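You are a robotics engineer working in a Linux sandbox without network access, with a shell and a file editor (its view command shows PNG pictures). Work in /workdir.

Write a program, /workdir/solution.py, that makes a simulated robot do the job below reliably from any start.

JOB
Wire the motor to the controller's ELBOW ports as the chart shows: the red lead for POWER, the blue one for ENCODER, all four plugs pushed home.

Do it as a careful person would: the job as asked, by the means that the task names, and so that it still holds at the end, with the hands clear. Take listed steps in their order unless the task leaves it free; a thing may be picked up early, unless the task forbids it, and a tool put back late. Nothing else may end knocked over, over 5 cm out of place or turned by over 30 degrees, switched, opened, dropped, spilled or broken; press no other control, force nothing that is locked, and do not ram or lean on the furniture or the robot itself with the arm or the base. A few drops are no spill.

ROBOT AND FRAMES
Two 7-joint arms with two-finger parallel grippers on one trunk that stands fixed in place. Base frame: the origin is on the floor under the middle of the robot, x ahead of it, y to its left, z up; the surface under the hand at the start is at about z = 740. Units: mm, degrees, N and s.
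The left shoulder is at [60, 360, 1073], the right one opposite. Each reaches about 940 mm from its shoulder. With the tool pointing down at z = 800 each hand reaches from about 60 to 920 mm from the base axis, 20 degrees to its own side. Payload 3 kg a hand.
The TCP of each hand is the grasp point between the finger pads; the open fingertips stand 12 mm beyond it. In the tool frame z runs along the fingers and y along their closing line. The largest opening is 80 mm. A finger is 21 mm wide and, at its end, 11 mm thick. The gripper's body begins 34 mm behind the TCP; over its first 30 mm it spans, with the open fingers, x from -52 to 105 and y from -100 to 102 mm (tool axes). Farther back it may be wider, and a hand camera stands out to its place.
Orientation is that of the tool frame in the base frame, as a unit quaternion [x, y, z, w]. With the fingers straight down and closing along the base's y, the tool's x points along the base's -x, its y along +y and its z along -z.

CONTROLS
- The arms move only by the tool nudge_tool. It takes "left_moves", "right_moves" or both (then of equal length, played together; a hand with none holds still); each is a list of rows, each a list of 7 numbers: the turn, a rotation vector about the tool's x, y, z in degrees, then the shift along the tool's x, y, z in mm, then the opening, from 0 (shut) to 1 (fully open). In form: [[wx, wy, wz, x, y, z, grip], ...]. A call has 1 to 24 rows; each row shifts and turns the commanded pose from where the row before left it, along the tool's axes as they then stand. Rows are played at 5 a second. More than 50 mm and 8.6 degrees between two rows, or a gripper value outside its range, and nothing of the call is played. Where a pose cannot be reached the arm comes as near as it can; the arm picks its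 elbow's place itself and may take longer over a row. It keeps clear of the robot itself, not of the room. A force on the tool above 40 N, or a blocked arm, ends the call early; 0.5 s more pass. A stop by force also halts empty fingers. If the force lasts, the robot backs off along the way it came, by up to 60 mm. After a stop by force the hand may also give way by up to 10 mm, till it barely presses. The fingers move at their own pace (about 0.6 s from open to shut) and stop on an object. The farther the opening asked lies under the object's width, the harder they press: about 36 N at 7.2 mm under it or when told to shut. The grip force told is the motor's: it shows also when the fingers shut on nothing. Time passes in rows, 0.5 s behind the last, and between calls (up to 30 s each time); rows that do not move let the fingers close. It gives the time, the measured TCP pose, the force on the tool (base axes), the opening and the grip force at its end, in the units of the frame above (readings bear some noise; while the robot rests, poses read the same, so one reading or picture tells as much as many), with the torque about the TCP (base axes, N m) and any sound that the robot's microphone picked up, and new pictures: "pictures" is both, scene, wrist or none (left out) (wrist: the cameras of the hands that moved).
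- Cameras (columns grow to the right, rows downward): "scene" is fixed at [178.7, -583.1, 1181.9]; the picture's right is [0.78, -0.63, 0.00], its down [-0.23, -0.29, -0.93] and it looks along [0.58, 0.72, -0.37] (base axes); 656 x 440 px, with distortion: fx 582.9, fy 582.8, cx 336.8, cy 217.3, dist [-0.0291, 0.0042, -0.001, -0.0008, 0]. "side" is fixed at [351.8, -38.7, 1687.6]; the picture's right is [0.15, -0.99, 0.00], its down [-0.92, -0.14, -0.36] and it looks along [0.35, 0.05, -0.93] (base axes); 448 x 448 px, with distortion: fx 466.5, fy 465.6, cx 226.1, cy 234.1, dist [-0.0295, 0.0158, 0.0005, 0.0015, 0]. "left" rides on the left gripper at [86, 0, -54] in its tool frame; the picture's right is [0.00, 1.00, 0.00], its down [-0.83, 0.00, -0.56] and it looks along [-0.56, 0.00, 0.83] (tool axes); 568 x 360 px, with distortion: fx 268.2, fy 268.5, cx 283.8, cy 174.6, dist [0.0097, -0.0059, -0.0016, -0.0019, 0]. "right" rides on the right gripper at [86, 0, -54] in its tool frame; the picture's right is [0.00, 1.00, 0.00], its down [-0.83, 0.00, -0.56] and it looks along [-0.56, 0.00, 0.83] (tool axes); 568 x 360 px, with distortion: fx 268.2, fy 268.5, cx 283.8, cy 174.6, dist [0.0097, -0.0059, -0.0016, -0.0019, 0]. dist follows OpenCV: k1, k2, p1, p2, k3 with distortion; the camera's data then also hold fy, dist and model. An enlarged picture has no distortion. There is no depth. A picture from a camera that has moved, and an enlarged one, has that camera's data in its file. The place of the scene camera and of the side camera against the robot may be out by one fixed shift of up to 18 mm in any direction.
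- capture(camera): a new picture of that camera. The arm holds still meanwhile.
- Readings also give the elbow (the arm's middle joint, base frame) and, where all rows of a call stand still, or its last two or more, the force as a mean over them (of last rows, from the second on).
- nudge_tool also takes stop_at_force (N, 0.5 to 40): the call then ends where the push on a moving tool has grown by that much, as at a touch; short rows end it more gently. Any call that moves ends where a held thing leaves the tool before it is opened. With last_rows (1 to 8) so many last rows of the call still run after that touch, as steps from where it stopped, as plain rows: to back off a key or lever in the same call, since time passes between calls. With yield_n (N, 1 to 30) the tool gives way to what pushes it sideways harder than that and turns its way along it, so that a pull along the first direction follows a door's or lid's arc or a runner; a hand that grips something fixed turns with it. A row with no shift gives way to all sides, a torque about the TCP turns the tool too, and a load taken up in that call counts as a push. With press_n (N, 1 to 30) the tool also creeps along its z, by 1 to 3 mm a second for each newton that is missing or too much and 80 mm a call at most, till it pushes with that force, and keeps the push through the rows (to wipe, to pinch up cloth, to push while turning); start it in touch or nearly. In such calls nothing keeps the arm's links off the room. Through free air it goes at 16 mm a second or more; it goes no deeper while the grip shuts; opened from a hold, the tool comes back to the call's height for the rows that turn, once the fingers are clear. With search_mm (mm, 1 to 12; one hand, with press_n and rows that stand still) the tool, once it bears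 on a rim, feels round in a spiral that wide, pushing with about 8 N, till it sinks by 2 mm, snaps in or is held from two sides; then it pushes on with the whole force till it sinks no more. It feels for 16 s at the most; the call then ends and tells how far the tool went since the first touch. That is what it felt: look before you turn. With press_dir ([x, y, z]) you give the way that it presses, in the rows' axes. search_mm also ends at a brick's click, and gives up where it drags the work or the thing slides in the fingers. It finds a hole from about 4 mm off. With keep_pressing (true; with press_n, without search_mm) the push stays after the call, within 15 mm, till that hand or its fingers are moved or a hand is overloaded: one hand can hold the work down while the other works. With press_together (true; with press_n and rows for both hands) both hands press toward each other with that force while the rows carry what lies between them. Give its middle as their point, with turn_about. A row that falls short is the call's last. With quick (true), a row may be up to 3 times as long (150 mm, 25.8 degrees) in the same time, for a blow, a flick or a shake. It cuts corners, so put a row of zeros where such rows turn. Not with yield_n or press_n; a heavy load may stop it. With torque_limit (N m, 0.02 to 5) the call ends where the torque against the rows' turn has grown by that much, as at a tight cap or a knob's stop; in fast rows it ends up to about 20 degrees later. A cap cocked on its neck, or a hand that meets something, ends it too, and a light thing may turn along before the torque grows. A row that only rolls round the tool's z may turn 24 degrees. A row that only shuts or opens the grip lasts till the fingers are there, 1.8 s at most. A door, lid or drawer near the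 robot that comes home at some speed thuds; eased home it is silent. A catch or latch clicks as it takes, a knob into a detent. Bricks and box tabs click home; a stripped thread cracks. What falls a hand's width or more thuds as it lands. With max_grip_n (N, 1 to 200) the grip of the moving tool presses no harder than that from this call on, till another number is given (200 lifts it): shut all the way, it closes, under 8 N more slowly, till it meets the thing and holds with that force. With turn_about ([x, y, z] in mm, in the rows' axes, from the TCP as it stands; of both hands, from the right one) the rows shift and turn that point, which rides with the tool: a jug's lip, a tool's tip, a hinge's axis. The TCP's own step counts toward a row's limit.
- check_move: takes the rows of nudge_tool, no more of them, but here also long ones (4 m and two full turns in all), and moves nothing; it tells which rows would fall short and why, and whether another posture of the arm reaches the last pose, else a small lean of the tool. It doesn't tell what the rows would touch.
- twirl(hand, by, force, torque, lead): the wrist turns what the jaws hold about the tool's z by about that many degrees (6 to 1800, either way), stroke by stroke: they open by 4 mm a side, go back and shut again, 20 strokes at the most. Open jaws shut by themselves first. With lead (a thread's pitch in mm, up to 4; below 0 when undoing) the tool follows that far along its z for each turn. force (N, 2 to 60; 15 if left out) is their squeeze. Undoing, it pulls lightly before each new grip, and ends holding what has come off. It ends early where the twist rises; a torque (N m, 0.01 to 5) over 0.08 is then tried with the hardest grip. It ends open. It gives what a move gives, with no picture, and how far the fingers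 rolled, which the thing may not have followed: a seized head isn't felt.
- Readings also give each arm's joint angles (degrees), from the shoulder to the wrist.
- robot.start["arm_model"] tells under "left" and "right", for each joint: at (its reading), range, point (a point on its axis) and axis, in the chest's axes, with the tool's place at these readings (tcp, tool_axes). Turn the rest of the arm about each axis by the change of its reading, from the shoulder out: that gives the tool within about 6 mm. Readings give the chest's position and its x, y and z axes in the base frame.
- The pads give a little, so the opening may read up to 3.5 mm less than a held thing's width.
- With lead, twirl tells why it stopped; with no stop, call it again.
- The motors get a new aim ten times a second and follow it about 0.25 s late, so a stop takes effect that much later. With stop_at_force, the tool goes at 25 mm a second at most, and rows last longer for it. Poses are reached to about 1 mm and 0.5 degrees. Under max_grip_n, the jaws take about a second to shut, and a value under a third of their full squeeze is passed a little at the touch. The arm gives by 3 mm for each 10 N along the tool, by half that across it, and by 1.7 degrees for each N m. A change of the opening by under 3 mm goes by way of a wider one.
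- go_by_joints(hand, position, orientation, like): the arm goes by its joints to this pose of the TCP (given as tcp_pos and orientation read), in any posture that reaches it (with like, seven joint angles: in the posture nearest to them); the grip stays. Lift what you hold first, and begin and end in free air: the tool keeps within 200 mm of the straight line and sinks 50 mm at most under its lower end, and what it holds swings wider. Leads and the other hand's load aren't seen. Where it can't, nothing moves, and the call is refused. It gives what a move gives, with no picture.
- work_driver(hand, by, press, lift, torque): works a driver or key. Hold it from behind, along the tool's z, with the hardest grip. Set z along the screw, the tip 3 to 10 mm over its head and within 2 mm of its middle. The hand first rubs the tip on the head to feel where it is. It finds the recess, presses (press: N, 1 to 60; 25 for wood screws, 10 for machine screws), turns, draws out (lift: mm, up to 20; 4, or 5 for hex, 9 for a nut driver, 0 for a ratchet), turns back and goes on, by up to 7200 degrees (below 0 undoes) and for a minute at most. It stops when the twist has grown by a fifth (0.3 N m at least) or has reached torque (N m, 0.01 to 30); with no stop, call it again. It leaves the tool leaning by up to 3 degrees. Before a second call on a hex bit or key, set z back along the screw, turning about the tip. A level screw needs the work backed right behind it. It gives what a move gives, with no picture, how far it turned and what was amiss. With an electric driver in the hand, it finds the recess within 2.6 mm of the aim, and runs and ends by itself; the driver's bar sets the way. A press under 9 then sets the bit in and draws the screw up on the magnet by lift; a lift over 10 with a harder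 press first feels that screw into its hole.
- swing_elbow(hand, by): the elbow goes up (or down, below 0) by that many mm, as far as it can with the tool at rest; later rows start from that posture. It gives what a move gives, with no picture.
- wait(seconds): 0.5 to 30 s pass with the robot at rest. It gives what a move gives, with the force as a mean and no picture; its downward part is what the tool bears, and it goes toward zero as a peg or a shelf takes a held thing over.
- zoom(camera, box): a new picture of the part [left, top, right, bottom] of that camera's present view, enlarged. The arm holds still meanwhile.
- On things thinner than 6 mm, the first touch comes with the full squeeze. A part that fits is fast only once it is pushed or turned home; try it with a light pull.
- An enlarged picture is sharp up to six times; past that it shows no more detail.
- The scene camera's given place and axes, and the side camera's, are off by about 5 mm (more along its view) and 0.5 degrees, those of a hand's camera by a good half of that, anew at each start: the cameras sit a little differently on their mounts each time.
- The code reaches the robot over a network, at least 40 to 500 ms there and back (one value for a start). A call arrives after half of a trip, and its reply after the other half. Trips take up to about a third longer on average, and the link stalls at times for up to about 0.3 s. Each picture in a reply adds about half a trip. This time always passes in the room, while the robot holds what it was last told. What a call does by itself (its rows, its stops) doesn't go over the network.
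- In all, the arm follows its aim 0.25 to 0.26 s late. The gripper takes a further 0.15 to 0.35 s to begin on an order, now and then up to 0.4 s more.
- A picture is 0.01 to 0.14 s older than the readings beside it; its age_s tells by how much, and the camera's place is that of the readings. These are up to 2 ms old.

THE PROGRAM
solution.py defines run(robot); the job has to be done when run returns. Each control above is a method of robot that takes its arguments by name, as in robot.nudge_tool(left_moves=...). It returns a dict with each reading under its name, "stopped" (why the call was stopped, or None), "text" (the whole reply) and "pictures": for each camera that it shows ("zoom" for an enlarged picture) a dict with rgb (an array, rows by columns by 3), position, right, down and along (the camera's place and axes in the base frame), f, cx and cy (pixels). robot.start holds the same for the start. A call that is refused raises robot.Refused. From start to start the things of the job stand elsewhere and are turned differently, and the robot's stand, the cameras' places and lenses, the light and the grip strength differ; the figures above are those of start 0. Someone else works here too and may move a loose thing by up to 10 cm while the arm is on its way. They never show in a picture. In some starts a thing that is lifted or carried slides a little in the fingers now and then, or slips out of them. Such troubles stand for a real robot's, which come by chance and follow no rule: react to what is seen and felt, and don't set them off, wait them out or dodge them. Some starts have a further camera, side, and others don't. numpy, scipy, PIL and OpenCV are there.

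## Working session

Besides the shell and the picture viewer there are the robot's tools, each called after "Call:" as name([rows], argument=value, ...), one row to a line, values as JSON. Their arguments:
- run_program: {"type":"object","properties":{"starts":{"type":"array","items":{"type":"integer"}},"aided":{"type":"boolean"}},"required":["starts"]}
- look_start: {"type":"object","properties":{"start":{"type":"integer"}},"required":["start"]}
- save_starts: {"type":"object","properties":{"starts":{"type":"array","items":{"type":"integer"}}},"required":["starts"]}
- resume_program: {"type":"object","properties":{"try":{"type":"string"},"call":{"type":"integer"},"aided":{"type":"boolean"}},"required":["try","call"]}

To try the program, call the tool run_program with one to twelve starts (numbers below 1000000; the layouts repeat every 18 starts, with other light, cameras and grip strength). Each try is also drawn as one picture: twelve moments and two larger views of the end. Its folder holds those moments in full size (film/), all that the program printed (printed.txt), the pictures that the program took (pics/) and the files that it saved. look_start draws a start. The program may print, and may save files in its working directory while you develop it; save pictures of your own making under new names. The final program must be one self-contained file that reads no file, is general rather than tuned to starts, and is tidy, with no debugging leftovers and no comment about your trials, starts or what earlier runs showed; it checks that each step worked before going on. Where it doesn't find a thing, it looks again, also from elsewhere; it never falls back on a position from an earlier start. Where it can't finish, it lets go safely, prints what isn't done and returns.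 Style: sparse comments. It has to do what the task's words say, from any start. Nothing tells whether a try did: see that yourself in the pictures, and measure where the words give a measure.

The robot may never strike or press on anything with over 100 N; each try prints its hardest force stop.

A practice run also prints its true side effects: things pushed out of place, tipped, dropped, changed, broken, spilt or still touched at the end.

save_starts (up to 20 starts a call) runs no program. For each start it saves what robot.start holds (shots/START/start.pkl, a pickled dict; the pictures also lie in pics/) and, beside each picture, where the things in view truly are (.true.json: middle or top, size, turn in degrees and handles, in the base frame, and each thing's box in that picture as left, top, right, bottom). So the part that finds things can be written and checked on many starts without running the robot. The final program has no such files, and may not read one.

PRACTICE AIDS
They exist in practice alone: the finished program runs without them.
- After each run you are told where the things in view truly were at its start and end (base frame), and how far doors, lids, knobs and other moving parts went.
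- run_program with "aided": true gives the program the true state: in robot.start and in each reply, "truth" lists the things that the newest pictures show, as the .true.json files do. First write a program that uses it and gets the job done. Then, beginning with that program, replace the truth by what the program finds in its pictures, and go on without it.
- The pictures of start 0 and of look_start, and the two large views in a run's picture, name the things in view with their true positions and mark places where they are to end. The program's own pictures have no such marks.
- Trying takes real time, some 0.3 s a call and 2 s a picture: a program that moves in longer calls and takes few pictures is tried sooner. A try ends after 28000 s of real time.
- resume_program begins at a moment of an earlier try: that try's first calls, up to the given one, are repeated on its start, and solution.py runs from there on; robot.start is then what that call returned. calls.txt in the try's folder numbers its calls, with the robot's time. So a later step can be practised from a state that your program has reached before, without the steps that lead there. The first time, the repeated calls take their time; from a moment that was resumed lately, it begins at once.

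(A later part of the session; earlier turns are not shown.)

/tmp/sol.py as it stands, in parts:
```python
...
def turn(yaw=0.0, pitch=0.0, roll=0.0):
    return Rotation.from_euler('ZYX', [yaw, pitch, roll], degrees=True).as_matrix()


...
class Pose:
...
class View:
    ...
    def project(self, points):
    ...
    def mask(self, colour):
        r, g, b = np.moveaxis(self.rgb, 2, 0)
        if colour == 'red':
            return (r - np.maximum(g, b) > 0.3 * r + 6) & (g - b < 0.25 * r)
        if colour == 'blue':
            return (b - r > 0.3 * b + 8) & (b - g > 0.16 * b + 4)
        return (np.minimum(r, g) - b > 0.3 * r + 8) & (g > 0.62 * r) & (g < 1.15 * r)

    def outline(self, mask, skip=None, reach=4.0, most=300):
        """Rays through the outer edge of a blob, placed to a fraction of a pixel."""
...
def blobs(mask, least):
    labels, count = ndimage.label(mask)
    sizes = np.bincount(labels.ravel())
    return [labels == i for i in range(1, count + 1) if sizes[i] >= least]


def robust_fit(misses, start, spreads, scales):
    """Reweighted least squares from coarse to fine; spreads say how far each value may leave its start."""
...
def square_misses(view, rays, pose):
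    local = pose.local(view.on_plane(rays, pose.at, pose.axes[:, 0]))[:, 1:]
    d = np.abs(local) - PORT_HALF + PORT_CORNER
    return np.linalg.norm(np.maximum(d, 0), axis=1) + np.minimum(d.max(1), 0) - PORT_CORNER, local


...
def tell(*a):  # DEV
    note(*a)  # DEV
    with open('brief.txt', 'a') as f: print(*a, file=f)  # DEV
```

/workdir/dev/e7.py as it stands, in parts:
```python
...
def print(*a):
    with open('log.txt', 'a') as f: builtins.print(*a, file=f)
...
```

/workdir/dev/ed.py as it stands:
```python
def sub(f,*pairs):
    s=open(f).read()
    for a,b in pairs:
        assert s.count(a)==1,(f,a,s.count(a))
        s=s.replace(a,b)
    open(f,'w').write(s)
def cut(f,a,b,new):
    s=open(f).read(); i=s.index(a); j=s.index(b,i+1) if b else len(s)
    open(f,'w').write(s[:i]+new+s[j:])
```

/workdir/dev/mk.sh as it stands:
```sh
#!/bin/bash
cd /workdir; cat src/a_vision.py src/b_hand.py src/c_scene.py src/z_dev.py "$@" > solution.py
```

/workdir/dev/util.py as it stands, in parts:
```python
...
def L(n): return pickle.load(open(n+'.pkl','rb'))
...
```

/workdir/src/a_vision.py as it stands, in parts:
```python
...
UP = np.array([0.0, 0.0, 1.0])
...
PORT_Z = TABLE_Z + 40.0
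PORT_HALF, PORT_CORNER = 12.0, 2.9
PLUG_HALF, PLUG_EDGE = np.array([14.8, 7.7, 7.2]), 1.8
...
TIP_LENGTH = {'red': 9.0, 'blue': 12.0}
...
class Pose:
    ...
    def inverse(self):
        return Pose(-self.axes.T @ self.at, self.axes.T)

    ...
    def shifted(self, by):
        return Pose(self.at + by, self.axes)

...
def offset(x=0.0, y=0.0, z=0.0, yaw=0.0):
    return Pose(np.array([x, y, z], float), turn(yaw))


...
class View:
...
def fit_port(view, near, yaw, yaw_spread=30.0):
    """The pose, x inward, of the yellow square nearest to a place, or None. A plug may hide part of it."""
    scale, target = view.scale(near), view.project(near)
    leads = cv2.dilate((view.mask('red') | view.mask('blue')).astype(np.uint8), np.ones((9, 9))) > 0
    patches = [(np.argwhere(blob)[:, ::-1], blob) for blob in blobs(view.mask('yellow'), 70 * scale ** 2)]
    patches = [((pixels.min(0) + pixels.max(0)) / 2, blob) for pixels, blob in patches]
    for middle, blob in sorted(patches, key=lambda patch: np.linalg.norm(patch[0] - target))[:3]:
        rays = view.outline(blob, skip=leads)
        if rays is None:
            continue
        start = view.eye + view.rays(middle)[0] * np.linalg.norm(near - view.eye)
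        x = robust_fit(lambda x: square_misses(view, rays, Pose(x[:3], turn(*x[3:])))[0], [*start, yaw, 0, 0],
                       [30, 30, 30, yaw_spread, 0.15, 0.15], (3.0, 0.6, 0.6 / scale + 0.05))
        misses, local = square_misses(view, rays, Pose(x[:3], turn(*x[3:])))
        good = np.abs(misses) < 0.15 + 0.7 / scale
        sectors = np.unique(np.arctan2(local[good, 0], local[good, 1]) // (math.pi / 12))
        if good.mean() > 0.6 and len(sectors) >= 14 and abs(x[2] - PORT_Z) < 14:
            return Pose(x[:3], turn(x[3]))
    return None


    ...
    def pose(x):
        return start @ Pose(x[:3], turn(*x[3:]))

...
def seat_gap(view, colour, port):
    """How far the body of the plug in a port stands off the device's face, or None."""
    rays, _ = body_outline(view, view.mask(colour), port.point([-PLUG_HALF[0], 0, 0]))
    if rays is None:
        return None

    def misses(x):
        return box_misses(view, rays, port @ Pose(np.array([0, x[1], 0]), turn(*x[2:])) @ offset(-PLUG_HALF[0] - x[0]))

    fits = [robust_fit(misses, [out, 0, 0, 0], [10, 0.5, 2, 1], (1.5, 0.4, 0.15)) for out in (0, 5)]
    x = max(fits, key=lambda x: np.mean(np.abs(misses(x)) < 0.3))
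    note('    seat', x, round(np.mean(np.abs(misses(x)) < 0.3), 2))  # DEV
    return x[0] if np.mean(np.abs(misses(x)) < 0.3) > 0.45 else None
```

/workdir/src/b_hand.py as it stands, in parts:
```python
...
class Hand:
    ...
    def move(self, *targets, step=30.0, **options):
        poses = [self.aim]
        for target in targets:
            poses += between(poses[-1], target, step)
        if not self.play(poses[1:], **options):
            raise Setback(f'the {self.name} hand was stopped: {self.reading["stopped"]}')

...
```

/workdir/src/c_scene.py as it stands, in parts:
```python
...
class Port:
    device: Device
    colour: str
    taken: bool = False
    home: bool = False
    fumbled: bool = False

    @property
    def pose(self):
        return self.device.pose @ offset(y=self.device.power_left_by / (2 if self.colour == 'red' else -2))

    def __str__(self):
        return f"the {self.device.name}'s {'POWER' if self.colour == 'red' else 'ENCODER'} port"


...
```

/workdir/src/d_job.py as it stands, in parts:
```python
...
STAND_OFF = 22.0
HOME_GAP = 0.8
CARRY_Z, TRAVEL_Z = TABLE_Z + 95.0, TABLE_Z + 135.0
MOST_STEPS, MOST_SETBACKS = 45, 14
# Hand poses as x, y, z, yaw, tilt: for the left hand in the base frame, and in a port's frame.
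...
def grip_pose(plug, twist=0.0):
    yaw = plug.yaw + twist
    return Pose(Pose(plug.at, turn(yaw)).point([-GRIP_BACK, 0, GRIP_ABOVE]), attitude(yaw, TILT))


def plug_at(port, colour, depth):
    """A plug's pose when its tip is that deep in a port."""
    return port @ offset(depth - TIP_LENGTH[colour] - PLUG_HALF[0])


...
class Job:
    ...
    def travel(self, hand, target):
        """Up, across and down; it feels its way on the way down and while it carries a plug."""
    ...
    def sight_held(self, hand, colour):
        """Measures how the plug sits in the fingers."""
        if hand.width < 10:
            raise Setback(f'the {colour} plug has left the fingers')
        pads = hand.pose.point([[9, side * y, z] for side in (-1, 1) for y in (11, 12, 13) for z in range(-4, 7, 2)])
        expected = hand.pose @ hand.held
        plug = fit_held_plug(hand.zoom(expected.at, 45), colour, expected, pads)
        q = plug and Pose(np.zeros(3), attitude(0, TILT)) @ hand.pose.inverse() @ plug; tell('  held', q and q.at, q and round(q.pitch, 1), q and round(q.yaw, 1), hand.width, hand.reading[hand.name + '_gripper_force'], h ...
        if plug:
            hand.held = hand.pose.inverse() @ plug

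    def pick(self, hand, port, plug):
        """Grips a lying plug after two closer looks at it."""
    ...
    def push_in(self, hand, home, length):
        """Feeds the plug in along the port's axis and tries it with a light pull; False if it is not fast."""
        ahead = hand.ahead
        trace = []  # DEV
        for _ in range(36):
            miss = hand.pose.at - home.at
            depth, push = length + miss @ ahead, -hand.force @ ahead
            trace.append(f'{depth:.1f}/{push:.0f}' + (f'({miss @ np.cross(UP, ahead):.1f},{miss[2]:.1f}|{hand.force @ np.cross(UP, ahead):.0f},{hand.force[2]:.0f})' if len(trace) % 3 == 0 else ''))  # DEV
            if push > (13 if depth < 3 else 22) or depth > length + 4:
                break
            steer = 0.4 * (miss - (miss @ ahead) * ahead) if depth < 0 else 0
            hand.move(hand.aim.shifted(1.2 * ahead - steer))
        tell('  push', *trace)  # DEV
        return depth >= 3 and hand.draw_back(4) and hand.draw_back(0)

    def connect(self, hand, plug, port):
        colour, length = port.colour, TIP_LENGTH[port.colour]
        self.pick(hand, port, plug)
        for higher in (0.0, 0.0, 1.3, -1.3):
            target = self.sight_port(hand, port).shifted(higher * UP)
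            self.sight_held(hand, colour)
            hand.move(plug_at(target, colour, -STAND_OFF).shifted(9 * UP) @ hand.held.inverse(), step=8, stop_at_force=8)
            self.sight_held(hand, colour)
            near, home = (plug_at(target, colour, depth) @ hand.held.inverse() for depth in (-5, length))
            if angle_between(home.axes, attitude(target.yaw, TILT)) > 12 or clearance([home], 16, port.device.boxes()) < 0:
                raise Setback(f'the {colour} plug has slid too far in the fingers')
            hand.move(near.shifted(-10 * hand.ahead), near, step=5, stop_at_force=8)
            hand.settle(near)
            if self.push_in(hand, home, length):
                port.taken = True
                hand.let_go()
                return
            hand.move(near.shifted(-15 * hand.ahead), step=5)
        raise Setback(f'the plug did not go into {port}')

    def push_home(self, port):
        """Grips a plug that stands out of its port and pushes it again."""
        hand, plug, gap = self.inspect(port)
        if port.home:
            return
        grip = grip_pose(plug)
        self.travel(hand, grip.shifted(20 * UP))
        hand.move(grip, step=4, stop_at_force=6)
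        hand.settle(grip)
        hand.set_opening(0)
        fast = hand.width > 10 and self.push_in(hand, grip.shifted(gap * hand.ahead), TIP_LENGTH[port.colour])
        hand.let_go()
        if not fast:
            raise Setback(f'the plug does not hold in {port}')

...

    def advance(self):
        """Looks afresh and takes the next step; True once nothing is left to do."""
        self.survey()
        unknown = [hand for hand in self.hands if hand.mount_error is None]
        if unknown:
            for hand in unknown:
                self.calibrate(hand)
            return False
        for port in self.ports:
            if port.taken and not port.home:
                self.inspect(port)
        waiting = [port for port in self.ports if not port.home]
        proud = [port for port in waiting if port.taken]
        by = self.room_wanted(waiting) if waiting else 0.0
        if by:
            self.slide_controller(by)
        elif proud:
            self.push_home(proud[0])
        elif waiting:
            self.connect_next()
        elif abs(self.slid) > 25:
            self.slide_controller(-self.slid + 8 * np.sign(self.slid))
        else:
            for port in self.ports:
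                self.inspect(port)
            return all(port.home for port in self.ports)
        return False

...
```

Call:
run_program(starts=[9,17,10,12])

```text
start 9: the program crashed; ended at 1280 s after 1103 calls; force stops 0; side effects: none; picture: runs/015_start9/film.png
truly, at the start (base frame, mm): red lead middle [586.0, 38.0, 743.0]; red plug middle [717.0, 236.0, 747.0], turned -95.0 degrees; red plug middle [679.0, -182.0, 747.0], turned -95.0 degrees; blue lead middle [605.0, 103.0, 743.0]; blue plug middle [712.0, 173.0, 747.0], turned -113.0 degrees; blue plug middle [636.0, -23.0, 747.0], turned -111.0 degrees; elbow motor middle [851.0, -182.0, 796.0], turned -103.0 degrees
truly, at the end (base frame, mm): red lead middle [585.0, 38.0, 743.0]; red plug middle [717.0, 236.0, 747.0], turned -95.0 degrees; red plug middle [679.0, -182.0, 747.0], turned -95.0 degrees; blue lead middle [683.0, -22.0, 755.0]; blue plug middle [838.0, 38.0, 780.0], turned -75.0 degrees; blue plug middle [609.0, -134.0, 747.0], turned -155.0 degrees
Traceback (most recent call last):
  File "solution.py", line 1043, in run
    if job.left_to_do():
       ~~~~~~~~~~~~~~^^
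  File "solution.py", line 1022, in left_to_do
    return missing + ['the controller is not back in its place'] * (abs(self.slid) > 25)
                     ~~~~~~~~~~~~~~~~~~~~~~~~~~~~~~~~~~~~~~~~~~~~^~~~~~~~~~~~~~~~~~~~~~~
TypeError: can't multiply sequence by non-int of type 'numpy.bool'

start 17: the program ran to its end; ended at 822 s after 919 calls; force stops 0; side effects: none; picture: runs/015_start17/film.png
truly, at the start (base frame, mm): red lead middle [634.0, -94.0, 743.0]; red plug middle [701.0, 137.0, 747.0], turned -74.0 degrees; red plug middle [814.0, -267.0, 747.0], turned -74.0 degrees; blue lead middle [605.0, -51.0, 743.0]; blue plug middle [693.0, 42.0, 747.0], turned -98.0 degrees; blue plug middle [665.0, -166.0, 747.0], turned -98.0 degrees; black arm controller middle [846.0, 123.0, 783.0], turned -86.0 degrees
truly, at the end (base frame, mm): red lead middle [634.0, -94.0, 743.0]; red plug middle [701.0, 137.0, 747.0], turned -74.0 degrees; red plug middle [814.0, -267.0, 747.0], turned -74.0 degrees; blue lead middle [657.0, -45.0, 755.0]; blue plug middle [780.0, 43.0, 780.0], turned -86.0 degrees; blue plug middle [667.0, -167.0, 747.0], turned -109.0 degrees
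Not done: no plug is home in the controller's ENCODER port; no plug is home in the motor's ENCODER port; no plug is home in the controller's POWER port; no plug is home in the motor's POWER port. Last setback: the controller was not found.
[the controller was not found] [the controller was not found] [the controller was not found] [the controller was not found] [the controller was not found] [the controller was not found] [the controller was not found] [the controller was not found] [the controller was not found] [the controller was not found] [the controller was not found] [the controller was not found] [the controller was not found] [the controller was not found] 820

start 10: the program crashed; ended at 1218 s after 1153 calls; force stops 0; side effects: none; picture: runs/015_start10/film.png
truly, at the start (base frame, mm): red lead middle [555.0, -107.0, 743.0]; red plug middle [690.0, 89.0, 747.0], turned -96.0 degrees; red plug middle [643.0, -329.0, 747.0], turned -96.0 degrees; blue lead middle [642.0, -236.0, 743.0]; blue plug middle [644.0, -107.0, 747.0], turned -55.0 degrees; blue plug middle [764.0, -279.0, 747.0], turned -55.0 degrees; black arm controller middle [844.0, 16.0, 783.0], turned -103.0 degrees
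truly, at the end (base frame, mm): red lead middle [555.0, -107.0, 743.0]; red plug middle [690.0, 89.0, 747.0], turned -96.0 degrees; red plug middle [643.0, -329.0, 747.0], turned -96.0 degrees; blue lead middle [649.0, -181.0, 754.0]; blue plug middle [643.0, -104.0, 747.0], turned -89.0 degrees; blue plug middle [798.0, -216.0, 779.0], turned -88.0 degrees
Traceback (most recent call last):
  File "solution.py", line 1043, in run
    if job.left_to_do():
       ~~~~~~~~~~~~~~^^
  File "solution.py", line 1022, in left_to_do
    return missing + ['the controller is not back in its place'] * (abs(self.slid) > 25)
                     ~~~~~~~~~~~~~~~~~~~~~~~~~~~~~~~~~~~~~~~~~~~~^~~~~~~~~~~~~~~~~~~~~~~
TypeError: can't multiply sequence by non-int of type 'numpy.bool'

start 12: the program ran to its end; ended at 1420 s after 1452 calls; force stops 0; side effects: none; picture: runs/015_start12/film.png
truly, at the start (base frame, mm): red lead middle [674.0, 20.0, 745.0]; red plug middle [728.0, 237.0, 747.0], turned -89.0 degrees; red plug middle [732.0, -183.0, 747.0], turned -89.0 degrees; blue lead middle [559.0, 65.0, 743.0]; blue plug middle [655.0, 153.0, 747.0], turned -102.0 degrees; blue plug middle [611.0, -53.0, 747.0], turned -102.0 degrees; black arm controller middle [849.0, 158.0, 783.0], turned -86.0 degrees
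truly, at the end (base frame, mm): red lead middle [673.0, 21.0, 743.0]; red plug middle [728.0, 237.0, 747.0], turned -91.0 degrees; red plug middle [732.0, -183.0, 747.0], turned -89.0 degrees; blue lead middle [691.0, 25.0, 756.0]; blue plug middle [852.0, 66.0, 780.0], turned -70.0 degrees; blue plug middle [614.0, -56.0, 748.0], turned -130.0 degrees
Not done: no plug is home in the controller's ENCODER port; no plug is home in the motor's ENCODER port; no plug is home in the controller's POWER port; no plug is home in the motor's POWER port. Last setback: the work is out of reach.
[the left hand cannot get to its aim] [the left hand cannot get to its aim] [the left hand cannot get to its aim] [the left hand cannot get to its aim] [the left hand cannot get to its aim] [the left hand cannot get to its aim] [the left hand cannot get to its aim] [the left hand cannot get to its aim] [the left hand cannot get to its aim] [the left hand was stopped: stopped in row 5 (left hand): the force on the tool changed by as much as was asked; the commanded pose now lies on the row's line, as far along as the tool got] [the work is out of reach] [the work is out of reach] [the work is out of reach] [the work is out of reach] 1420
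```

```bash
cd /workdir; for s in 9 12; do echo == $s; grep -v '^  red\|^  blue' runs/015_start$s/brief.txt | cut -c1-420 | head -42; done
```

```text
== 9
motor [ 859.5 -182.   780. ] -13.6 False False
controller [833.7  65.7 780. ] 0.3 False False
mount [-1.1 -1.4 -2.1] [3.5 0.5 3.6] [765.  139.5 780.1] 6 [ 1.6  0.9 -0.   0.9  0.9  0.2] 1.6
mount [-0.3 -2.6 -3.6] [-0.8  1.4  2.3] [ 787.2 -191.6  780. ] 6 [ 0.8  0.4  0.1  0.8 -0.2 -0.1] 1.0
controller [824.1  65.1 780. ] -0.5 False False
motor [ 851.8 -181.1  780. ] -13.4 False False
room -21.3
touch 8.6
slid 63.3 of 70.0 [ -1.6 -12.1  -1.3]
slid 69.5 of 70.0 [ -2.6 -11.4  -1.9]
controller [832.9 131.2 780. ] -5.0 False False
motor [ 851.  -180.9  780. ] -13.5 False False
room 15.3
CONNECT the controller's ENCODER port left
  lying [ 7.9  0.  -8.8] 0
  port [-0.8  0.3  0.2] -0.1 20 blue
  held [ 6.3 -0.3 -8.8] 0.1 0.2 15.4 20.7 [ 0.6  0.4 -0.8]
  held None None None 15.4 21.1 [ 0.6 -0.3 -0.7]
  push -4.9/-1(-0.3,-0.1|1,-1) -3.8/0 -1.6/-0 -1.0/0(0.1,-1.0|0,-0) -0.2/0 0.8/1 1.8/3(-0.4,-0.1|0,0) 3.6/3 4.8/5 4.8/4(-0.1,-0.0|0,1) 6.0/8 6.4/10 6.5/10(-0.1,-0.2|0,2) 8.8/9 11.3/8 11.4/11(0.0,-0.1|0,2) 11.4/16 12.1/15 12.7/15(-0.4,-0.7|-1,3) 14.0/18 14.1/19 16.1/15(-1.6,-0.7|0,2)
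controller [835.7 131.  780. ] -4.1 False True
motor [ 850.9 -180.6  780. ] -13.4 False False
gap the controller's ENCODER port 1.15 [0.  0.  0.8]
room 15.3
gap the controller's ENCODER port 1.09 [-0.  -0.   0.8]
  push 11.0/0(0.0,0.2|-1,1) 11.0/3 11.0/7 11.0/12(-0.1,0.2|2,4) 11.1/15 12.6/15 14.3/16(-0.9,-0.1|2,4) 14.5/19 15.6/18 17.1/17(-1.6,0.0|0,6)
controller [839.8 130.5 780. ] -2.6 False True
motor [ 851.1 -180.5  780. ] -13.1 False False
gap the controller's ENCODER port 1.24 [-0.6  0.1  1. ]
room 15.1
gap the controller's ENCODER port 1.17 [-0.5  0.1  1. ]
  push 10.6/-0(0.1,0.1|1,-0) 10.6/3 10.6/7 10.7/10(0.0,0.3|3,2) 11.4/15 12.4/7 12.8/18(-0.6,0.1|4,5) 13.8/17 15.5/14 15.6/17(-1.6,0.2|2,4) 17.2/17
motor [ 851.3 -180.6  780. ] -13.4 False False
controller [843.2 130.1 780. ] -1.1 False True
gap the controller's ENCODER port 1.31 [0.  0.1 1. ]
room 15.0
gap the controller's ENCODER port 1.33 [-0.2  0.1  0.9]
  push 10.6/1(0.2,0.2|1,-0) 10.6/4 10.7/6 10.8/10(-0.0,0.3|2,3) 11.9/14 11.9/16 13.5/16(-0.9,0.2|2,2) 14.5/16 15.5/18 16.8/14(-1.7,0.4|-0,2)
motor [ 850.6 -180.8  780. ] -13.3 False False
controller [846.5 129.6 780. ] 0.1 False True
gap the controller's ENCODER port 1.26 [0.5 0.1 0.8]
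room 16.9
gap the controller's ENCODER port 1.17 [0.4 0.  0.8]
== 12
controller [844.8 159.7 780. ] 4.1 False False
motor [ 860.8 -109.5  780. ] -3.5 False False
mount [-1.7  1.5 -3.9] [0.2 0.9 1.2] [784.5 228.  780.1] 6 [ 1.   0.6 -0.4  0.6 -0.   0.1] 1.0
mount [-0.7  2.5  5.9] [-1.3  0.6  2.3] [ 799.4 -131.4  779.9] 6 [ 0.2 -0.1 -0.9  0.1 -0.6 -1.4] 1.8
motor [ 860.4 -109.9  780. ] -3.0 False False
controller [848.3 158.4 780. ] 4.0 False False
room 9.3
CONNECT the controller's ENCODER port left
  lying [ 7.8  0.  -8.7] 0
  port [ 0.6  0.1 -0. ] -0.3 20 blue
  held [ 6.2  0.1 -8.3] -0.5 -0.2 14.9 29.4 [0.7 0.9 0. ]
  held [ 6.8  0.  -8.1] 0.5 -0.1 14.9 29.4 [-0.5  0.7 -0.2]
  push -5.4/-0(-0.1,-0.6|0,-1) -3.9/0 -3.2/-0 -1.8/1(0.4,-1.4|-0,0) -0.4/-0 0.7/0 1.6/2(-0.1,-0.2|1,-0) 2.4/3 2.6/5 4.6/3(-0.3,-0.1|1,0) 5.6/5 6.2/8 6.5/8(-0.3,-0.2|1,1) 6.9/10 8.9/10 9.6/9(-0.5,-0.2|1,1) 10.8/10 11.5/14 11.6/17(-0.7,-0.1|4,4) 11.6/20 11.9/21 13.5/23(-1.4,0.2|4,4)
motor [ 859.6 -110.1  780. ] -3.2 False False
controller [849.5 158.2 780. ] 4.5 False True
gap the controller's ENCODER port 0.98 [ 0.8 -0.3  0.9]
room 11.6
gap the controller's ENCODER port 1.08 [ 0.9 -0.3  0.9]
  push 10.8/1(0.4,0.4|-1,-0) 10.8/4 10.8/6 10.8/11(0.2,0.4|2,4) 10.8/16 10.9/17 10.9/22(-0.1,0.6|5,6)
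motor [ 859.8 -110.3  780. ] -3.2 False False
controller [849.1 158.7 780. ] 4.5 False True
gap the controller's ENCODER port 1.12 [ 1.2 -0.9  0.8]
room 11.1
gap the controller's ENCODER port 1.18 [ 1.  -0.8  1.1]
  push 10.4/-1(0.2,0.8|0,1) 10.4/4 10.5/6 10.6/11(0.0,0.9|3,3) 10.6/11 10.7/17 10.8/19(-0.0,1.0|6,5) 10.9/23
motor [ 859.7 -110.3  780. ] -3.3 False False
controller [849.4 158.2 780. ] 4.5 False True
gap the controller's ENCODER port 1.03 [ 1.  -0.5  0.8]
room 11.2
gap the controller's ENCODER port 1.06 [0.7 0.  0.8]
  push 11.0/0(-0.3,0.3|1,1) 11.0/2 11.0/7 11.0/9(-0.3,0.4|0,1) 11.1/15 11.1/19 11.1/20(-0.5,0.5|3,4) 11.9/22
motor [ 860.2 -109.9  780. ] -2.9 False False
controller [850.2 158.  780. ] 4.6 False True
gap the controller's ENCODER port 1.1 [0.3 0.  0.6]
room 12.8
gap the controller's ENCODER port 0.99 [ 0.6 -0.   0.8]
  push 11.7/-0(0.1,0.4|-0,1) 11.7/4 11.7/8 11.7/8(0.1,0.4|1,4) 11.8/14 11.9/18 11.9/20(0.0,0.6|1,7) 12.0/24
motor [ 859.7 -110.   780. ] -3.1 False False
controller [849.6 158.2 780. ] 4.6 False True
gap the controller's ENCODER port 1.19 [ 1.2 -0.3  0.5]
room 12.1
gap the controller's ENCODER port 1.09 [ 1.4 -0.3  0.9]
```

```bash
cd /workdir && for s in 10 17; do echo == $s; grep -v '^  red\|^  blue' runs/015_start$s/brief.txt | cut -c1-420 | head -24; done; grep -n 'port ' runs/015_start17/log.txt | sed -n 1,40p
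```

```text
== 10
controller [835.9  18.9 780. ] -13.4 False False
motor [ 878.  -236.6  780. ] 1.8 False False
mount [ 1.4 -1.  -6.1] [-1.3 -3.  -4.4] [802.2 101.2 780.1] 6 [ 1.3  1.4  0.6  0.6 -0.3 -0.2] 1.4
mount [-4.4 -1.8  5.4] [-0.7  1.  -0.5] [ 812.6 -265.1  780. ] 6 [ 0.3  0.7 -0.1 -0.9  0.5 -0. ] 0.9
motor [ 871.6 -238.1  780. ] 1.8 False False
controller [844.3  14.  780. ] -13.2 False False
room -4.1
touch 9.9
slid 15.0 of 22.0 [ -2.5 -12.   -1.3]
slid 19.8 of 22.0 [ -6.2 -16.3   0.4]
slid 21.7 of 22.0 [ -5.7 -15.7  -1.6]
motor [ 871.8 -237.9  780. ] 2.0 False False
controller [850.   34.8 780. ] -13.7 False False
room 13.9
CONNECT the motor's ENCODER port right
  lying [ 7.9  0.  -9. ] 0
  port [-0.5 -0.8  0.2] 1.3 20 blue
  held [ 4.9 -0.4 -8. ] -1.0 -0.0 15.4 25.0 [-1.6 -0.3 -0.2]
  held [ 5.5 -0.  -7.9] 0.2 -0.1 15.4 24.7 [ 0.1 -0.1 -0.4]
  push -5.0/-0(0.1,-0.1|-1,-0) -3.3/-0 -1.7/-0 -1.2/1(-0.3,0.8|1,0) -0.8/2 0.5/2 1.0/4(0.1,0.5|1,3) 3.2/4 3.7/4 3.9/5(0.1,0.6|0,3) 5.3/8 5.6/10 6.8/9(0.3,0.4|1,6) 8.8/9 10.1/9 10.3/11(-0.0,0.3|-1,6) 10.3/17 10.4/18 10.4/22(-0.0,0.1|-1,8)
motor [ 872.7 -238.   780. ] 2.2 False True
controller [850.3  34.7 780. ] -13.7 False False
gap the motor's ENCODER port 1.17 [-1.3 -0.5  0.5]
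room 14.0
== 17
motor [ 823.6 -136.7  780. ] 3.2 False False
controller [850.1 122.3 780. ] 4.5 False False
mount [-0.1  0.6 -1.1] [0.8 1.4 3.1] [781.1 192.6 780. ] 6 [0.9 0.7 0.1 0.8 0.3 0.1] 1.4
mount [ 0.4 -0.5  1.4] [ 3.3  0.5 -0.3] [ 764.6 -164.7  780. ] 6 [ 0.6  0.8 -0.4  1.  -0.  -0.1] 1.2
motor [ 823.4 -136.6  780. ] 2.6 False False
controller [846.2 123.  780. ] 4.2 False False
room 32.4
CONNECT the controller's ENCODER port left
  lying [ 7.8  0.  -9.4] 0
  port [-0.4  0.3  0. ] -0.3 20 blue
  held None None None 15.3 35.5 [-0.9 -0.3 -0.1]
  held [ 7.2  0.4 -9. ] 0.0 -0.0 15.2 35.2 [-0.4  0.4  0. ]
  push -5.0/0(-0.1,0.0|0,0) -3.6/-0 -2.4/-0 -1.5/-0(0.8,-0.3|0,0) -0.0/0 0.5/2 1.6/2(-0.0,0.1|1,-1) 1.9/4 3.2/3 4.3/4(-0.0,0.1|1,0) 5.4/6 5.7/8 6.4/10(-0.1,0.1|3,2) 7.3/12 9.3/10 9.4/10(-0.3,0.1|3,1) 11.4/10 11.5/14 11.5/15(-0.3,0.1|3,2) 11.6/20 12.5/25
motor [ 823.3 -136.9  780. ] 2.5 False False
SETBACK the controller was not found
motor [ 823.2 -137.1  780. ] 2.4 False False
SETBACK the controller was not found
motor [ 823.5 -136.7  780. ] 2.7 False False
SETBACK the controller was not found
motor [ 823.3 -136.8  780. ] 2.6 False False
SETBACK the controller was not found
motor [ 823.  -136.8  780. ] 2.5 False False
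SETBACK the controller was not found
motor [ 823.2 -137.1  780. ] 2.6 False False
4:    port right [ 764.5 -165.6  780. ] [ 763.1 -165.1  781. ] 2.9 red
6:    port right [ 761.8 -115.7  780. ] [ 761.1 -115.2  780.6] 3.5 blue
9:    port left [782.5 191.4 780. ] [781.4 191.4 781.5] 4.4 red
11:    port left [796.9  42.6 780. ] [793.1  44.3 781.4] 3.6 blue
67:    port right [ 764.3 -164.9  780. ] [ 764.  -164.4  780.3] 2.3 red
69:    port right [ 762.4 -115.1  780. ] [ 762.  -114.5  780.2] 3.1 blue
72:    port left [780.7 191.7 780. ] [779.5 192.1 780.8] 4.3 red
74:    port left [792.2  44.2 780. ] [791.3  45.1 780.2] 3.7 blue
90:CONNECT the controller's ENCODER port left
105:  port [-0.4  0.3  0. ] -0.3 20 blue
151:    port left [744.2  64.4 780. ] None None None
153:    port right [ 764.1 -164.9  780. ] [ 764.3 -164.6  780.1] 2.3 red
155:    port right [ 761.8 -115.2  780. ] [ 762.2 -114.6  780. ] 3.1 blue
158:    port left [780.7 190.9 780. ] [779.7 191.6 781.1] 4.6 red
160:    port left [804.1  44.  780. ] None None None
162:    port right [802.4  46.1 780. ] None None None
164:    port right [735.2 146.1 780. ] [780.4 192.  780.1] 5.1 None
166:    port right [780.7 192.  780. ] [780.2 191.9 780.2] 5.1 red
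170:    port left [781.8 191.  780. ] [779.4 192.2 782. ] 4.2 red
172:    port left [752.7  70.5 780. ] None None None
174:    port right [751.5   9.9 780. ] None None None
176:    port left [791.8  44.8 780. ] None None None
178:    port right [801.4  46.6 780. ] None None None
180:    port right [742.2 148.7 780. ] [779.7 191.3 780.2] 5.0 red
182:    port right [779.9 190.9 780. ] [780.1 191.9 779.9] 5.0 red
184:    port right [1369.5 -157.5  780. ] None None None
186:    port right [1379.5  -78.   780. ] None None None
188:    port left [1388.8   25.8  780. ] None None None
190:    port right [1387.3  106.   780. ] None None None
192:    port left [1389.3 -177.9  780. ] None None None
194:    port right [1390.7  304.8  780. ] None None None
196:    port left [1381.6 -360.9  780. ] None None None
200:    port left [745.6  62.7 780. ] None None None
202:    port right [744.8  13.9 780. ] None None None
204:    port left [782.  191.5 780. ] [780.2 191.6 780.8] 5.0 red
206:    port left [803.1  45.1 780. ] None None None
208:    port right [802.   46.1 780. ] None None None
212:    port left [744.6 210.9 780. ] [780.  192.6 781.4] 4.2 None
214:    port left [781.7 191.3 780. ] [780.5 192.4 781.1] 4.1 red
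216:    port left [753.9  81.9 780. ] None None None
```

```bash
cd /workdir && sed -n 148,163p runs/015_start17/log.txt | cut -c1-150; grep -n -B3 '^gap' runs/015_start9/log.txt | head -12;  grep -n -B3 '^gap' runs/015_start12/log.txt | head -4; grep -n -B3 '^gap' runs/015_start10/log.txt | head -4; grep -B3 'held None' runs/015_start*/log.txt; cat dev/mont.py dev/util.py
```

```text
    162.1 left [530. 160. 930.] [-0.4 -0.4  2.3] [-0.2 -0.4 -0.5] 80.0 
    165.5 right [ 530. -160.  930.] [ 0.6 -1.  -0.4] [-0.6  0.3 -1. ] 79.9 
    picture 34
    port left [744.2  64.4 780. ] None None None
    picture 35
    port right [ 764.1 -164.9  780. ] [ 764.3 -164.6  780.1] 2.3 red
    picture 36
    port right [ 761.8 -115.2  780. ] [ 762.2 -114.6  780. ] 3.1 blue
motor [ 823.3 -136.9  780. ] 2.5 False False
    picture 37
    port left [780.7 190.9 780. ] [779.7 191.6 781.1] 4.6 red
    picture 38
    port left [804.1  44.  780. ] None None None
    picture 39
    port right [802.4  46.1 780. ] None None None
    picture 40
222-    202.4 left [790.5  60.  890. ] [-1.2 -1.6  2. ] [ 0.2 -0.9  0.3] 31.8 
223-    picture 56
224-    seat [ 1.2  0.3 -0.7  0.5] 0.97
225:gap the controller's ENCODER port 1.15 [0.  0.  0.8]
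--
227-    204.4 left [790.5  60.  890. ] [-1.2 -1.4  1.7] [-0.3  0.   0. ] 31.8 
228-    picture 57
229-    seat [ 1.1  0.3 -0.7  0.4] 0.96
230:gap the controller's ENCODER port 1.09 [-0.  -0.   0.8]
--
281-    253.0 left [796.4  58.4 890. ] [ 1.7 -1.3 -0.1] [-1.3 -0.5  0.5] 31.9 
282-    picture 67
223-    158.8 left [815.3  81.3 890. ] [ 1.8  1.5 -1.1] [-0.1  0.2 -0.6] 32.5 
224-    picture 63
225-    seat [ 1.  -0.1 -0.   1.7] 1.0
226:gap the controller's ENCODER port 0.98 [ 0.8 -0.3  0.9]
227-    179.6 right [ 831.7 -214.5  890. ] [-0.1 -0.2 -1.2] [-0.8  0.7  0.4] 32.1 
228-    picture 58
229-    seat [ 1.2 -0.1  0.2  3.8] 1.0
230:gap the motor's ENCODER port 1.17 [-1.3 -0.5  0.5]
runs/015_start17/log.txt-  port [-0.4  0.3  0. ] -0.3 20 blue
runs/015_start17/log.txt-    picture 32
runs/015_start17/log.txt-    held share 0.49
runs/015_start17/log.txt:  held None None None 15.3 35.5 [-0.9 -0.3 -0.1]
--
runs/015_start9/log.txt-    150.0 left [711.3  68.2 797.8] [-0.3 -0.6  1.9] [ 0.6 -0.3 -0.7] 15.4 
runs/015_start9/log.txt-    picture 46
runs/015_start9/log.txt-    held share 0.5
runs/015_start9/log.txt:  held None None None 15.4 21.1 [ 0.6 -0.3 -0.7]
import sys,cv2,numpy as np
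out,cols=sys.argv[1],int(sys.argv[2])
ims=[cv2.imread(f) for f in sys.argv[3:]]
W=568;H=360
t=[]
for f,i in zip(sys.argv[3:],ims):
    s=min(W/i.shape[1],H/i.shape[0]); i=cv2.resize(i,None,fx=s,fy=s,interpolation=cv2.INTER_AREA) if abs(s-1)>0.02 else i
    c=np.zeros((H,W,3),np.uint8); c[:i.shape[0],:i.shape[1]]=i[:H,:W]
    cv2.putText(c,f[-34:],(3,12),0,0.42,(0,255,0),1); t.append(c)
while len(t)%cols: t.append(np.zeros((H,W,3),np.uint8))
cv2.imwrite(out,np.vstack([np.hstack(t[i:i+cols]) for i in range(0,len(t),cols)]))
import pickle,numpy as np,cv2
from scipy.spatial.transform import Rotation as Rot
np.set_printoptions(precision=2,suppress=True,linewidth=160)
def L(n): return pickle.load(open(n+'.pkl','rb'))
def ray(p,uv):
    uv=np.asarray(uv,float).reshape(-1,2)
    x=(uv[:,0]-p['cx'])/p['f']; y=(uv[:,1]-p['cy'])/p.get('fy',p['f'])
    if p.get('dist') is not None:
        q=cv2.undistortPoints(np.stack([x,y],1)[:,None],np.eye(3),np.asarray(p['dist'],float))[:,0]; x,y=q.T
    return x[:,None]*p['right']+y[:,None]*p['down']+p['along']
def hit(p,uv,P,n):
    d=ray(p,uv); n=np.asarray(n,float); t=((np.asarray(P)-p['position'])@n)/(d@n)
    return p['position']+t[:,None]*d
def rect(p,P,ax,ay,w,h,s):
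    X,Y=np.meshgrid(np.arange(-w/2,w/2,1/s),np.arange(-h/2,h/2,1/s))
    Q=np.asarray(P)+X[...,None]*np.asarray(ax)+Y[...,None]*np.asarray(ay)
    d=Q-p['position']; z=d@p['along']
    u=p['cx']+p['f']*(d@p['right'])/z; v=p['cy']+p.get('fy',p['f'])*(d@p['down'])/z
    return cv2.remap(p['rgb'],u.astype('f'),v.astype('f'),cv2.INTER_LINEAR)[...,::-1].copy()
def grid(im,w,h,s,step=10):
    for x in np.arange(-200,201,step):
        u=int(round((x+w/2)*s)); v=int(round((x+h/2)*s))
        if 0<=u<im.shape[1]: im[:,u]=im[:,u]*0.6+np.array([0,100,0]); cv2.putText(im,str(x),(u+1,10),0,0.33,(0,255,0))
        if 0<=v<im.shape[0]: im[v]=im[v]*0.6+np.array([0,100,0]); cv2.putText(im,str(x),(1,v-1),0,0.33,(0,255,0))
    return im
```

```bash
cd /workdir && python3 dev/mont.py v/m.png 3 runs/015_start17/z038.jpg runs/015_start17/z039.jpg runs/015_start17/z032.jpg runs/015_start9/z046.jpg runs/015_start9/z056.jpg runs/015_start10/z058.jpg
```

```text
(no output)
```

View /workdir/v/m.png

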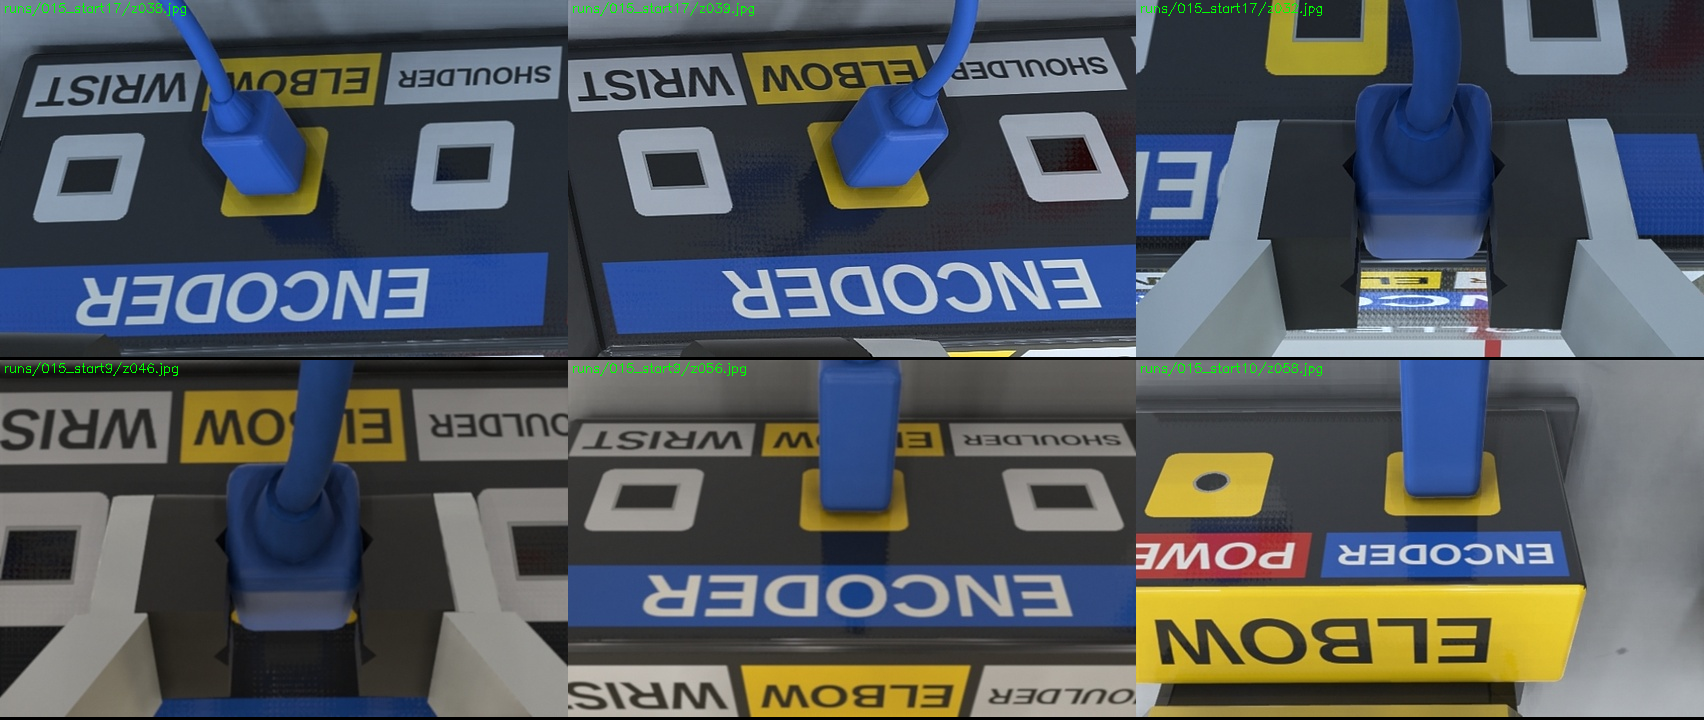

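```bash
cd /workdir && cat > dev/tp.py <<'EOF'
from util import *
import sys,glob,re; sys.path.insert(0,'/tmp')
import sol
from sol import *
sol.note=lambda *a:0
d='/workdir/runs/015_start17'
P=np.array([791.3,44.8,780]); YAW=4.2
n=None
for l in open(d+'/log.txt'):
    if l.startswith('    picture'): n=int(l.split()[1])
    if l.startswith('    port') and n<110:
        spot=np.array(re.search(r'\[(.*?)\]',l).group(1).split(),float)
        if np.linalg.norm(spot-P)>25: continue
        v=View(L(f'{d}/z{n:03d}'))
        scale=v.scale(spot); target=v.project(spot)
        leads = cv2.dilate((v.mask('red') | v.mask('blue')).astype(np.uint8), np.ones((9, 9))) > 0
        out=[]
        for blob in blobs(v.mask('yellow'), 30 * scale ** 2):
            px=np.argwhere(blob)[:,::-1]; mid=(px.min(0)+px.max(0))/2
            if np.linalg.norm(mid-v.project(P))>15*scale: continue
            rays=v.outline(blob,skip=leads)
            start = v.eye + v.rays(mid)[0] * np.linalg.norm(spot - v.eye)
            x = robust_fit(lambda x: square_misses(v, rays, Pose(x[:3], turn(*x[3:])))[0], [*start, 0, 0, 0],[30, 30, 30, 30, 0.15, 0.15], (3.0, 0.6, 0.6 / scale + 0.05))
            misses, local = square_misses(v, rays, Pose(x[:3], turn(*x[3:])))
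            good = np.abs(misses) < 0.15 + 0.7 / scale
            sectors = np.unique(np.arctan2(local[good, 0], local[good, 1]) // (math.pi / 12))
            out.append((round(blob.sum()/scale**2),x[:3]-P,round(x[3],1),round(good.mean(),2),len(sectors)))
        print(n,l.split()[1],out)
EOF
cp solution.py /tmp/sol.py; ./py dev/tp.py
```

```text
4 left [(396, array([ 1.8, -0.5,  1.4]), np.float64(3.6), np.float64(1.0), 24)]
24 left [(389, array([-0. ,  0.3,  0.2]), np.float64(3.7), np.float64(1.0), 24)]
38 left [(226, array([0.5, 0.2, 0.9]), np.float64(4.1), np.float64(1.0), 11)]
39 right [(244, array([-0.1, -1. ,  0.7]), np.float64(5.0), np.float64(1.0), 11)]
45 left [(197, array([0.2, 0.8, 1.6]), np.float64(4.0), np.float64(1.0), 10)]
46 right [(217, array([-0.5, -1.2,  0.7]), np.float64(5.0), np.float64(1.0), 12)]
59 left [(234, array([0.7, 0.1, 0.7]), np.float64(4.2), np.float64(1.0), 12)]
60 right [(260, array([ 0.1, -0.9,  0.4]), np.float64(5.0), np.float64(1.0), 12)]
64 left [(174, array([1. , 0.6, 1.1]), np.float64(4.1), np.float64(1.0), 11)]
65 right []
79 left [(229, array([0.5, 0.4, 1. ]), np.float64(3.9), np.float64(1.0), 12)]
80 right [(242, array([-0.3, -1.1,  0.7]), np.float64(5.0), np.float64(1.0), 13)]
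86 left [(206, array([-0.4,  0.9,  1.8]), np.float64(4.1), np.float64(1.0), 10)]
87 right [(218, array([-0.7, -1.2,  0.8]), np.float64(5.0), np.float64(1.0), 12)]
100 left [(236, array([ 0.8, -0.1,  0.9]), np.float64(4.2), np.float64(1.0), 12)]
101 right [(261, array([-0. , -0.8,  0.7]), np.float64(5.0), np.float64(1.0), 12)]
105 left [(173, array([1. , 0.8, 1.2]), np.float64(4.1), np.float64(1.0), 11)]
106 right []
```

```bash
cd /workdir && python3 - <<'EOF'
import sys; sys.path.insert(0,'/workdir/dev')
from ed import *
sub('/workdir/src/a_vision.py',
("if good.mean() > 0.6 and len(sectors) >= 14 and abs(x[2] - PORT_Z) < 14:","if len(sectors) >= 9 and good.mean() > (0.6 if len(sectors) >= 14 else 0.85) and abs(x[2] - PORT_Z) < 14:"),
("PORT_HALF, PORT_CORNER = 12.0, 2.9","PORT_HALF, PORT_CORNER, PORT_RIM = 12.0, 2.9, 1.1"),
("offset(-PLUG_HALF[0] - x[0]))","offset(-PLUG_HALF[0] - PORT_RIM - x[0]))"),
("stands off the device's face, or None","stands off the port's rim, or None"),
)
sub('/workdir/src/c_scene.py',('''    fumbled: bool = False
''','''    fumbled: bool = False
    pushes: int = 0
'''))
f='/workdir/src/d_job.py'
sub(f,
("offset(depth - TIP_LENGTH[colour] - PLUG_HALF[0])","offset(depth - TIP_LENGTH[colour] - PLUG_HALF[0] - PORT_RIM)"),
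("HOME_GAP = 0.8","HOME_GAP = 0.7"),
("MOST_STEPS, MOST_SETBACKS = 45, 14","MOST_STEPS, MOST_SETBACKS, MOST_PUSHES = 45, 14, 3\nMOST_STEPS, MOST_SETBACKS = 22, 5  # DEV"),
("depth > length + 4:","depth > length + 3.5:"),
('''            self.sight_held(hand, colour)
            hand.move(plug_at(target, colour, -STAND_OFF).shifted(9 * UP) @ hand.held.inverse(), step=8, stop_at_force=8)
            self.sight_held(hand, colour)
''','''            for up in (12, 6, 0):
                hand.move(plug_at(target, colour, -STAND_OFF).shifted(up * UP) @ hand.held.inverse(), step=8, stop_at_force=8)
                if self.sight_held(hand, colour):
                    break
'''),
('''        if plug:
            hand.held = hand.pose.inverse() @ plug
''','''        if plug:
            hand.held = hand.pose.inverse() @ plug
        return plug is not None
'''),
('"""Measures how the plug sits in the fingers."""','"""Measures how the plug sits in the fingers; False if the picture does not tell."""'),
('''        grip = grip_pose(plug)
        self.travel(''','''        port.pushes += 1
        grip = grip_pose(plug)
        self.travel('''),
('''                port.taken = True
''','''                port.taken, port.pushes = True, 0
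'''),
('''        waiting = [port for port in self.ports if not port.home]
''','''        waiting = self.waiting()
'''),
("            return all(port.home for port in self.ports)","            return not self.waiting()"),
('''    def advance(self):''','''    def waiting(self):
        return [port for port in self.ports if not port.home and not (port.taken and port.pushes >= MOST_PUSHES)]

    def advance(self):'''),
('''        return missing + ['the controller is not back in its place'] * (abs(self.slid) > 25)''','''        return missing + (['the controller is not back in its place'] if abs(self.slid) > 25 else [])'''),
)
EOF
dev/mk.sh src/d_job.py && python3 -c "
import sys; sys.path.insert(0,'/workdir'); import solution"; grep -n -A12 '^SETBACK the left hand cannot' runs/015_start12/log.txt | head -5; grep -B14 '^SETBACK the left hand cannot' runs/015_start12/log.txt | head -16; grep -v '^  red\|^  blue' runs/015_start12/brief.txt | grep '^controller' | awk 'NR%4==0'
```

```text
1061:SETBACK the left hand cannot get to its aim
1062-    732.5 left [787.4  72.1 875. ] [ 0.3  1.7 -8. ] [ 0.8 -0.3 -0.2] 32.0 
1063-    735.6 left [530. 160. 930.] [ 1.2  0.6 -6.2] [ 0.4 -0.1  0. ] 79.9 
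1064-    738.8 right [ 530. -160.  930.] [ 0.1 -1.6  0. ] [-0.4  0.4 -1. ] 79.8 
1065-    picture 222
gap the controller's ENCODER port 1.31 [ 1.4 -0.4  0.9]
room 26.1
    720.6 left [829.6  79.4 890. ] [ 0.8  2.1 -7. ] [-0.1  0.5 -0.1] 32.0 
    picture 221
    seat [ 1.3  0.3 -1.1  0.6] 0.97
gap the controller's ENCODER port 1.34 [ 1.3 -0.5  0.9]
    722.1 left [787.8  72.9 875. ] [ 1.6  3.6 -6.9] [-0.8 -0.1 -0.5] 32.0 
    725.3 left [787.8  72.9 809.2] [ 0.1  1.2 -8.3] [-0.4 -0.7  0.4] 32.0 
    726.9 left [787.8  72.9 789.2] [ 0.3  2.1 -7.6] [ 0.7 -0.6 -0.5] 32.0 
    727.6 left [787.6  71.2 795.3] [ 0.1  1.3 -7.7] [0.1 0.3 0.3] 32.0 
    728.4 left [787.7  71.6 796.6] [ 0.1  0.5 -7.1] [ 0.1 -0.2 -0.5] 32.0 
    729.2 left [787.7  72.2 796.3] [ 0.9  0.7 -6.6] [ 0.1 -0.1 -0.1] 32.0 
    729.9 left [787.1  72.2 795.9] [ 0.3  0.9 -7.8] [ 0.8 -0.2 -0.3] 32.0 
    730.7 left [787.4  72.1 796.8] [ 0.4  0.1 -8. ] [ 0.   0.5 -0.1] 32.0 
SETBACK the left hand cannot get to its aim
--
controller [849.1 158.7 780. ] 4.5 False True
controller [850.6 158.2 780. ] 4.7 False True
controller [852.1 158.2 780. ] 5.6 False True
controller [859.6 158.3 780. ] 8.1 False True
controller [866.8 159.  780. ] 10.8 False True
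controller [866.3 158.8 780. ] 10.9 False True
controller [870.  159.4 780. ] 11.9 False True
controller [884.2 160.6 780. ] 17.3 False True
controller [893.8 161.9 780. ] 20.6 False True
```

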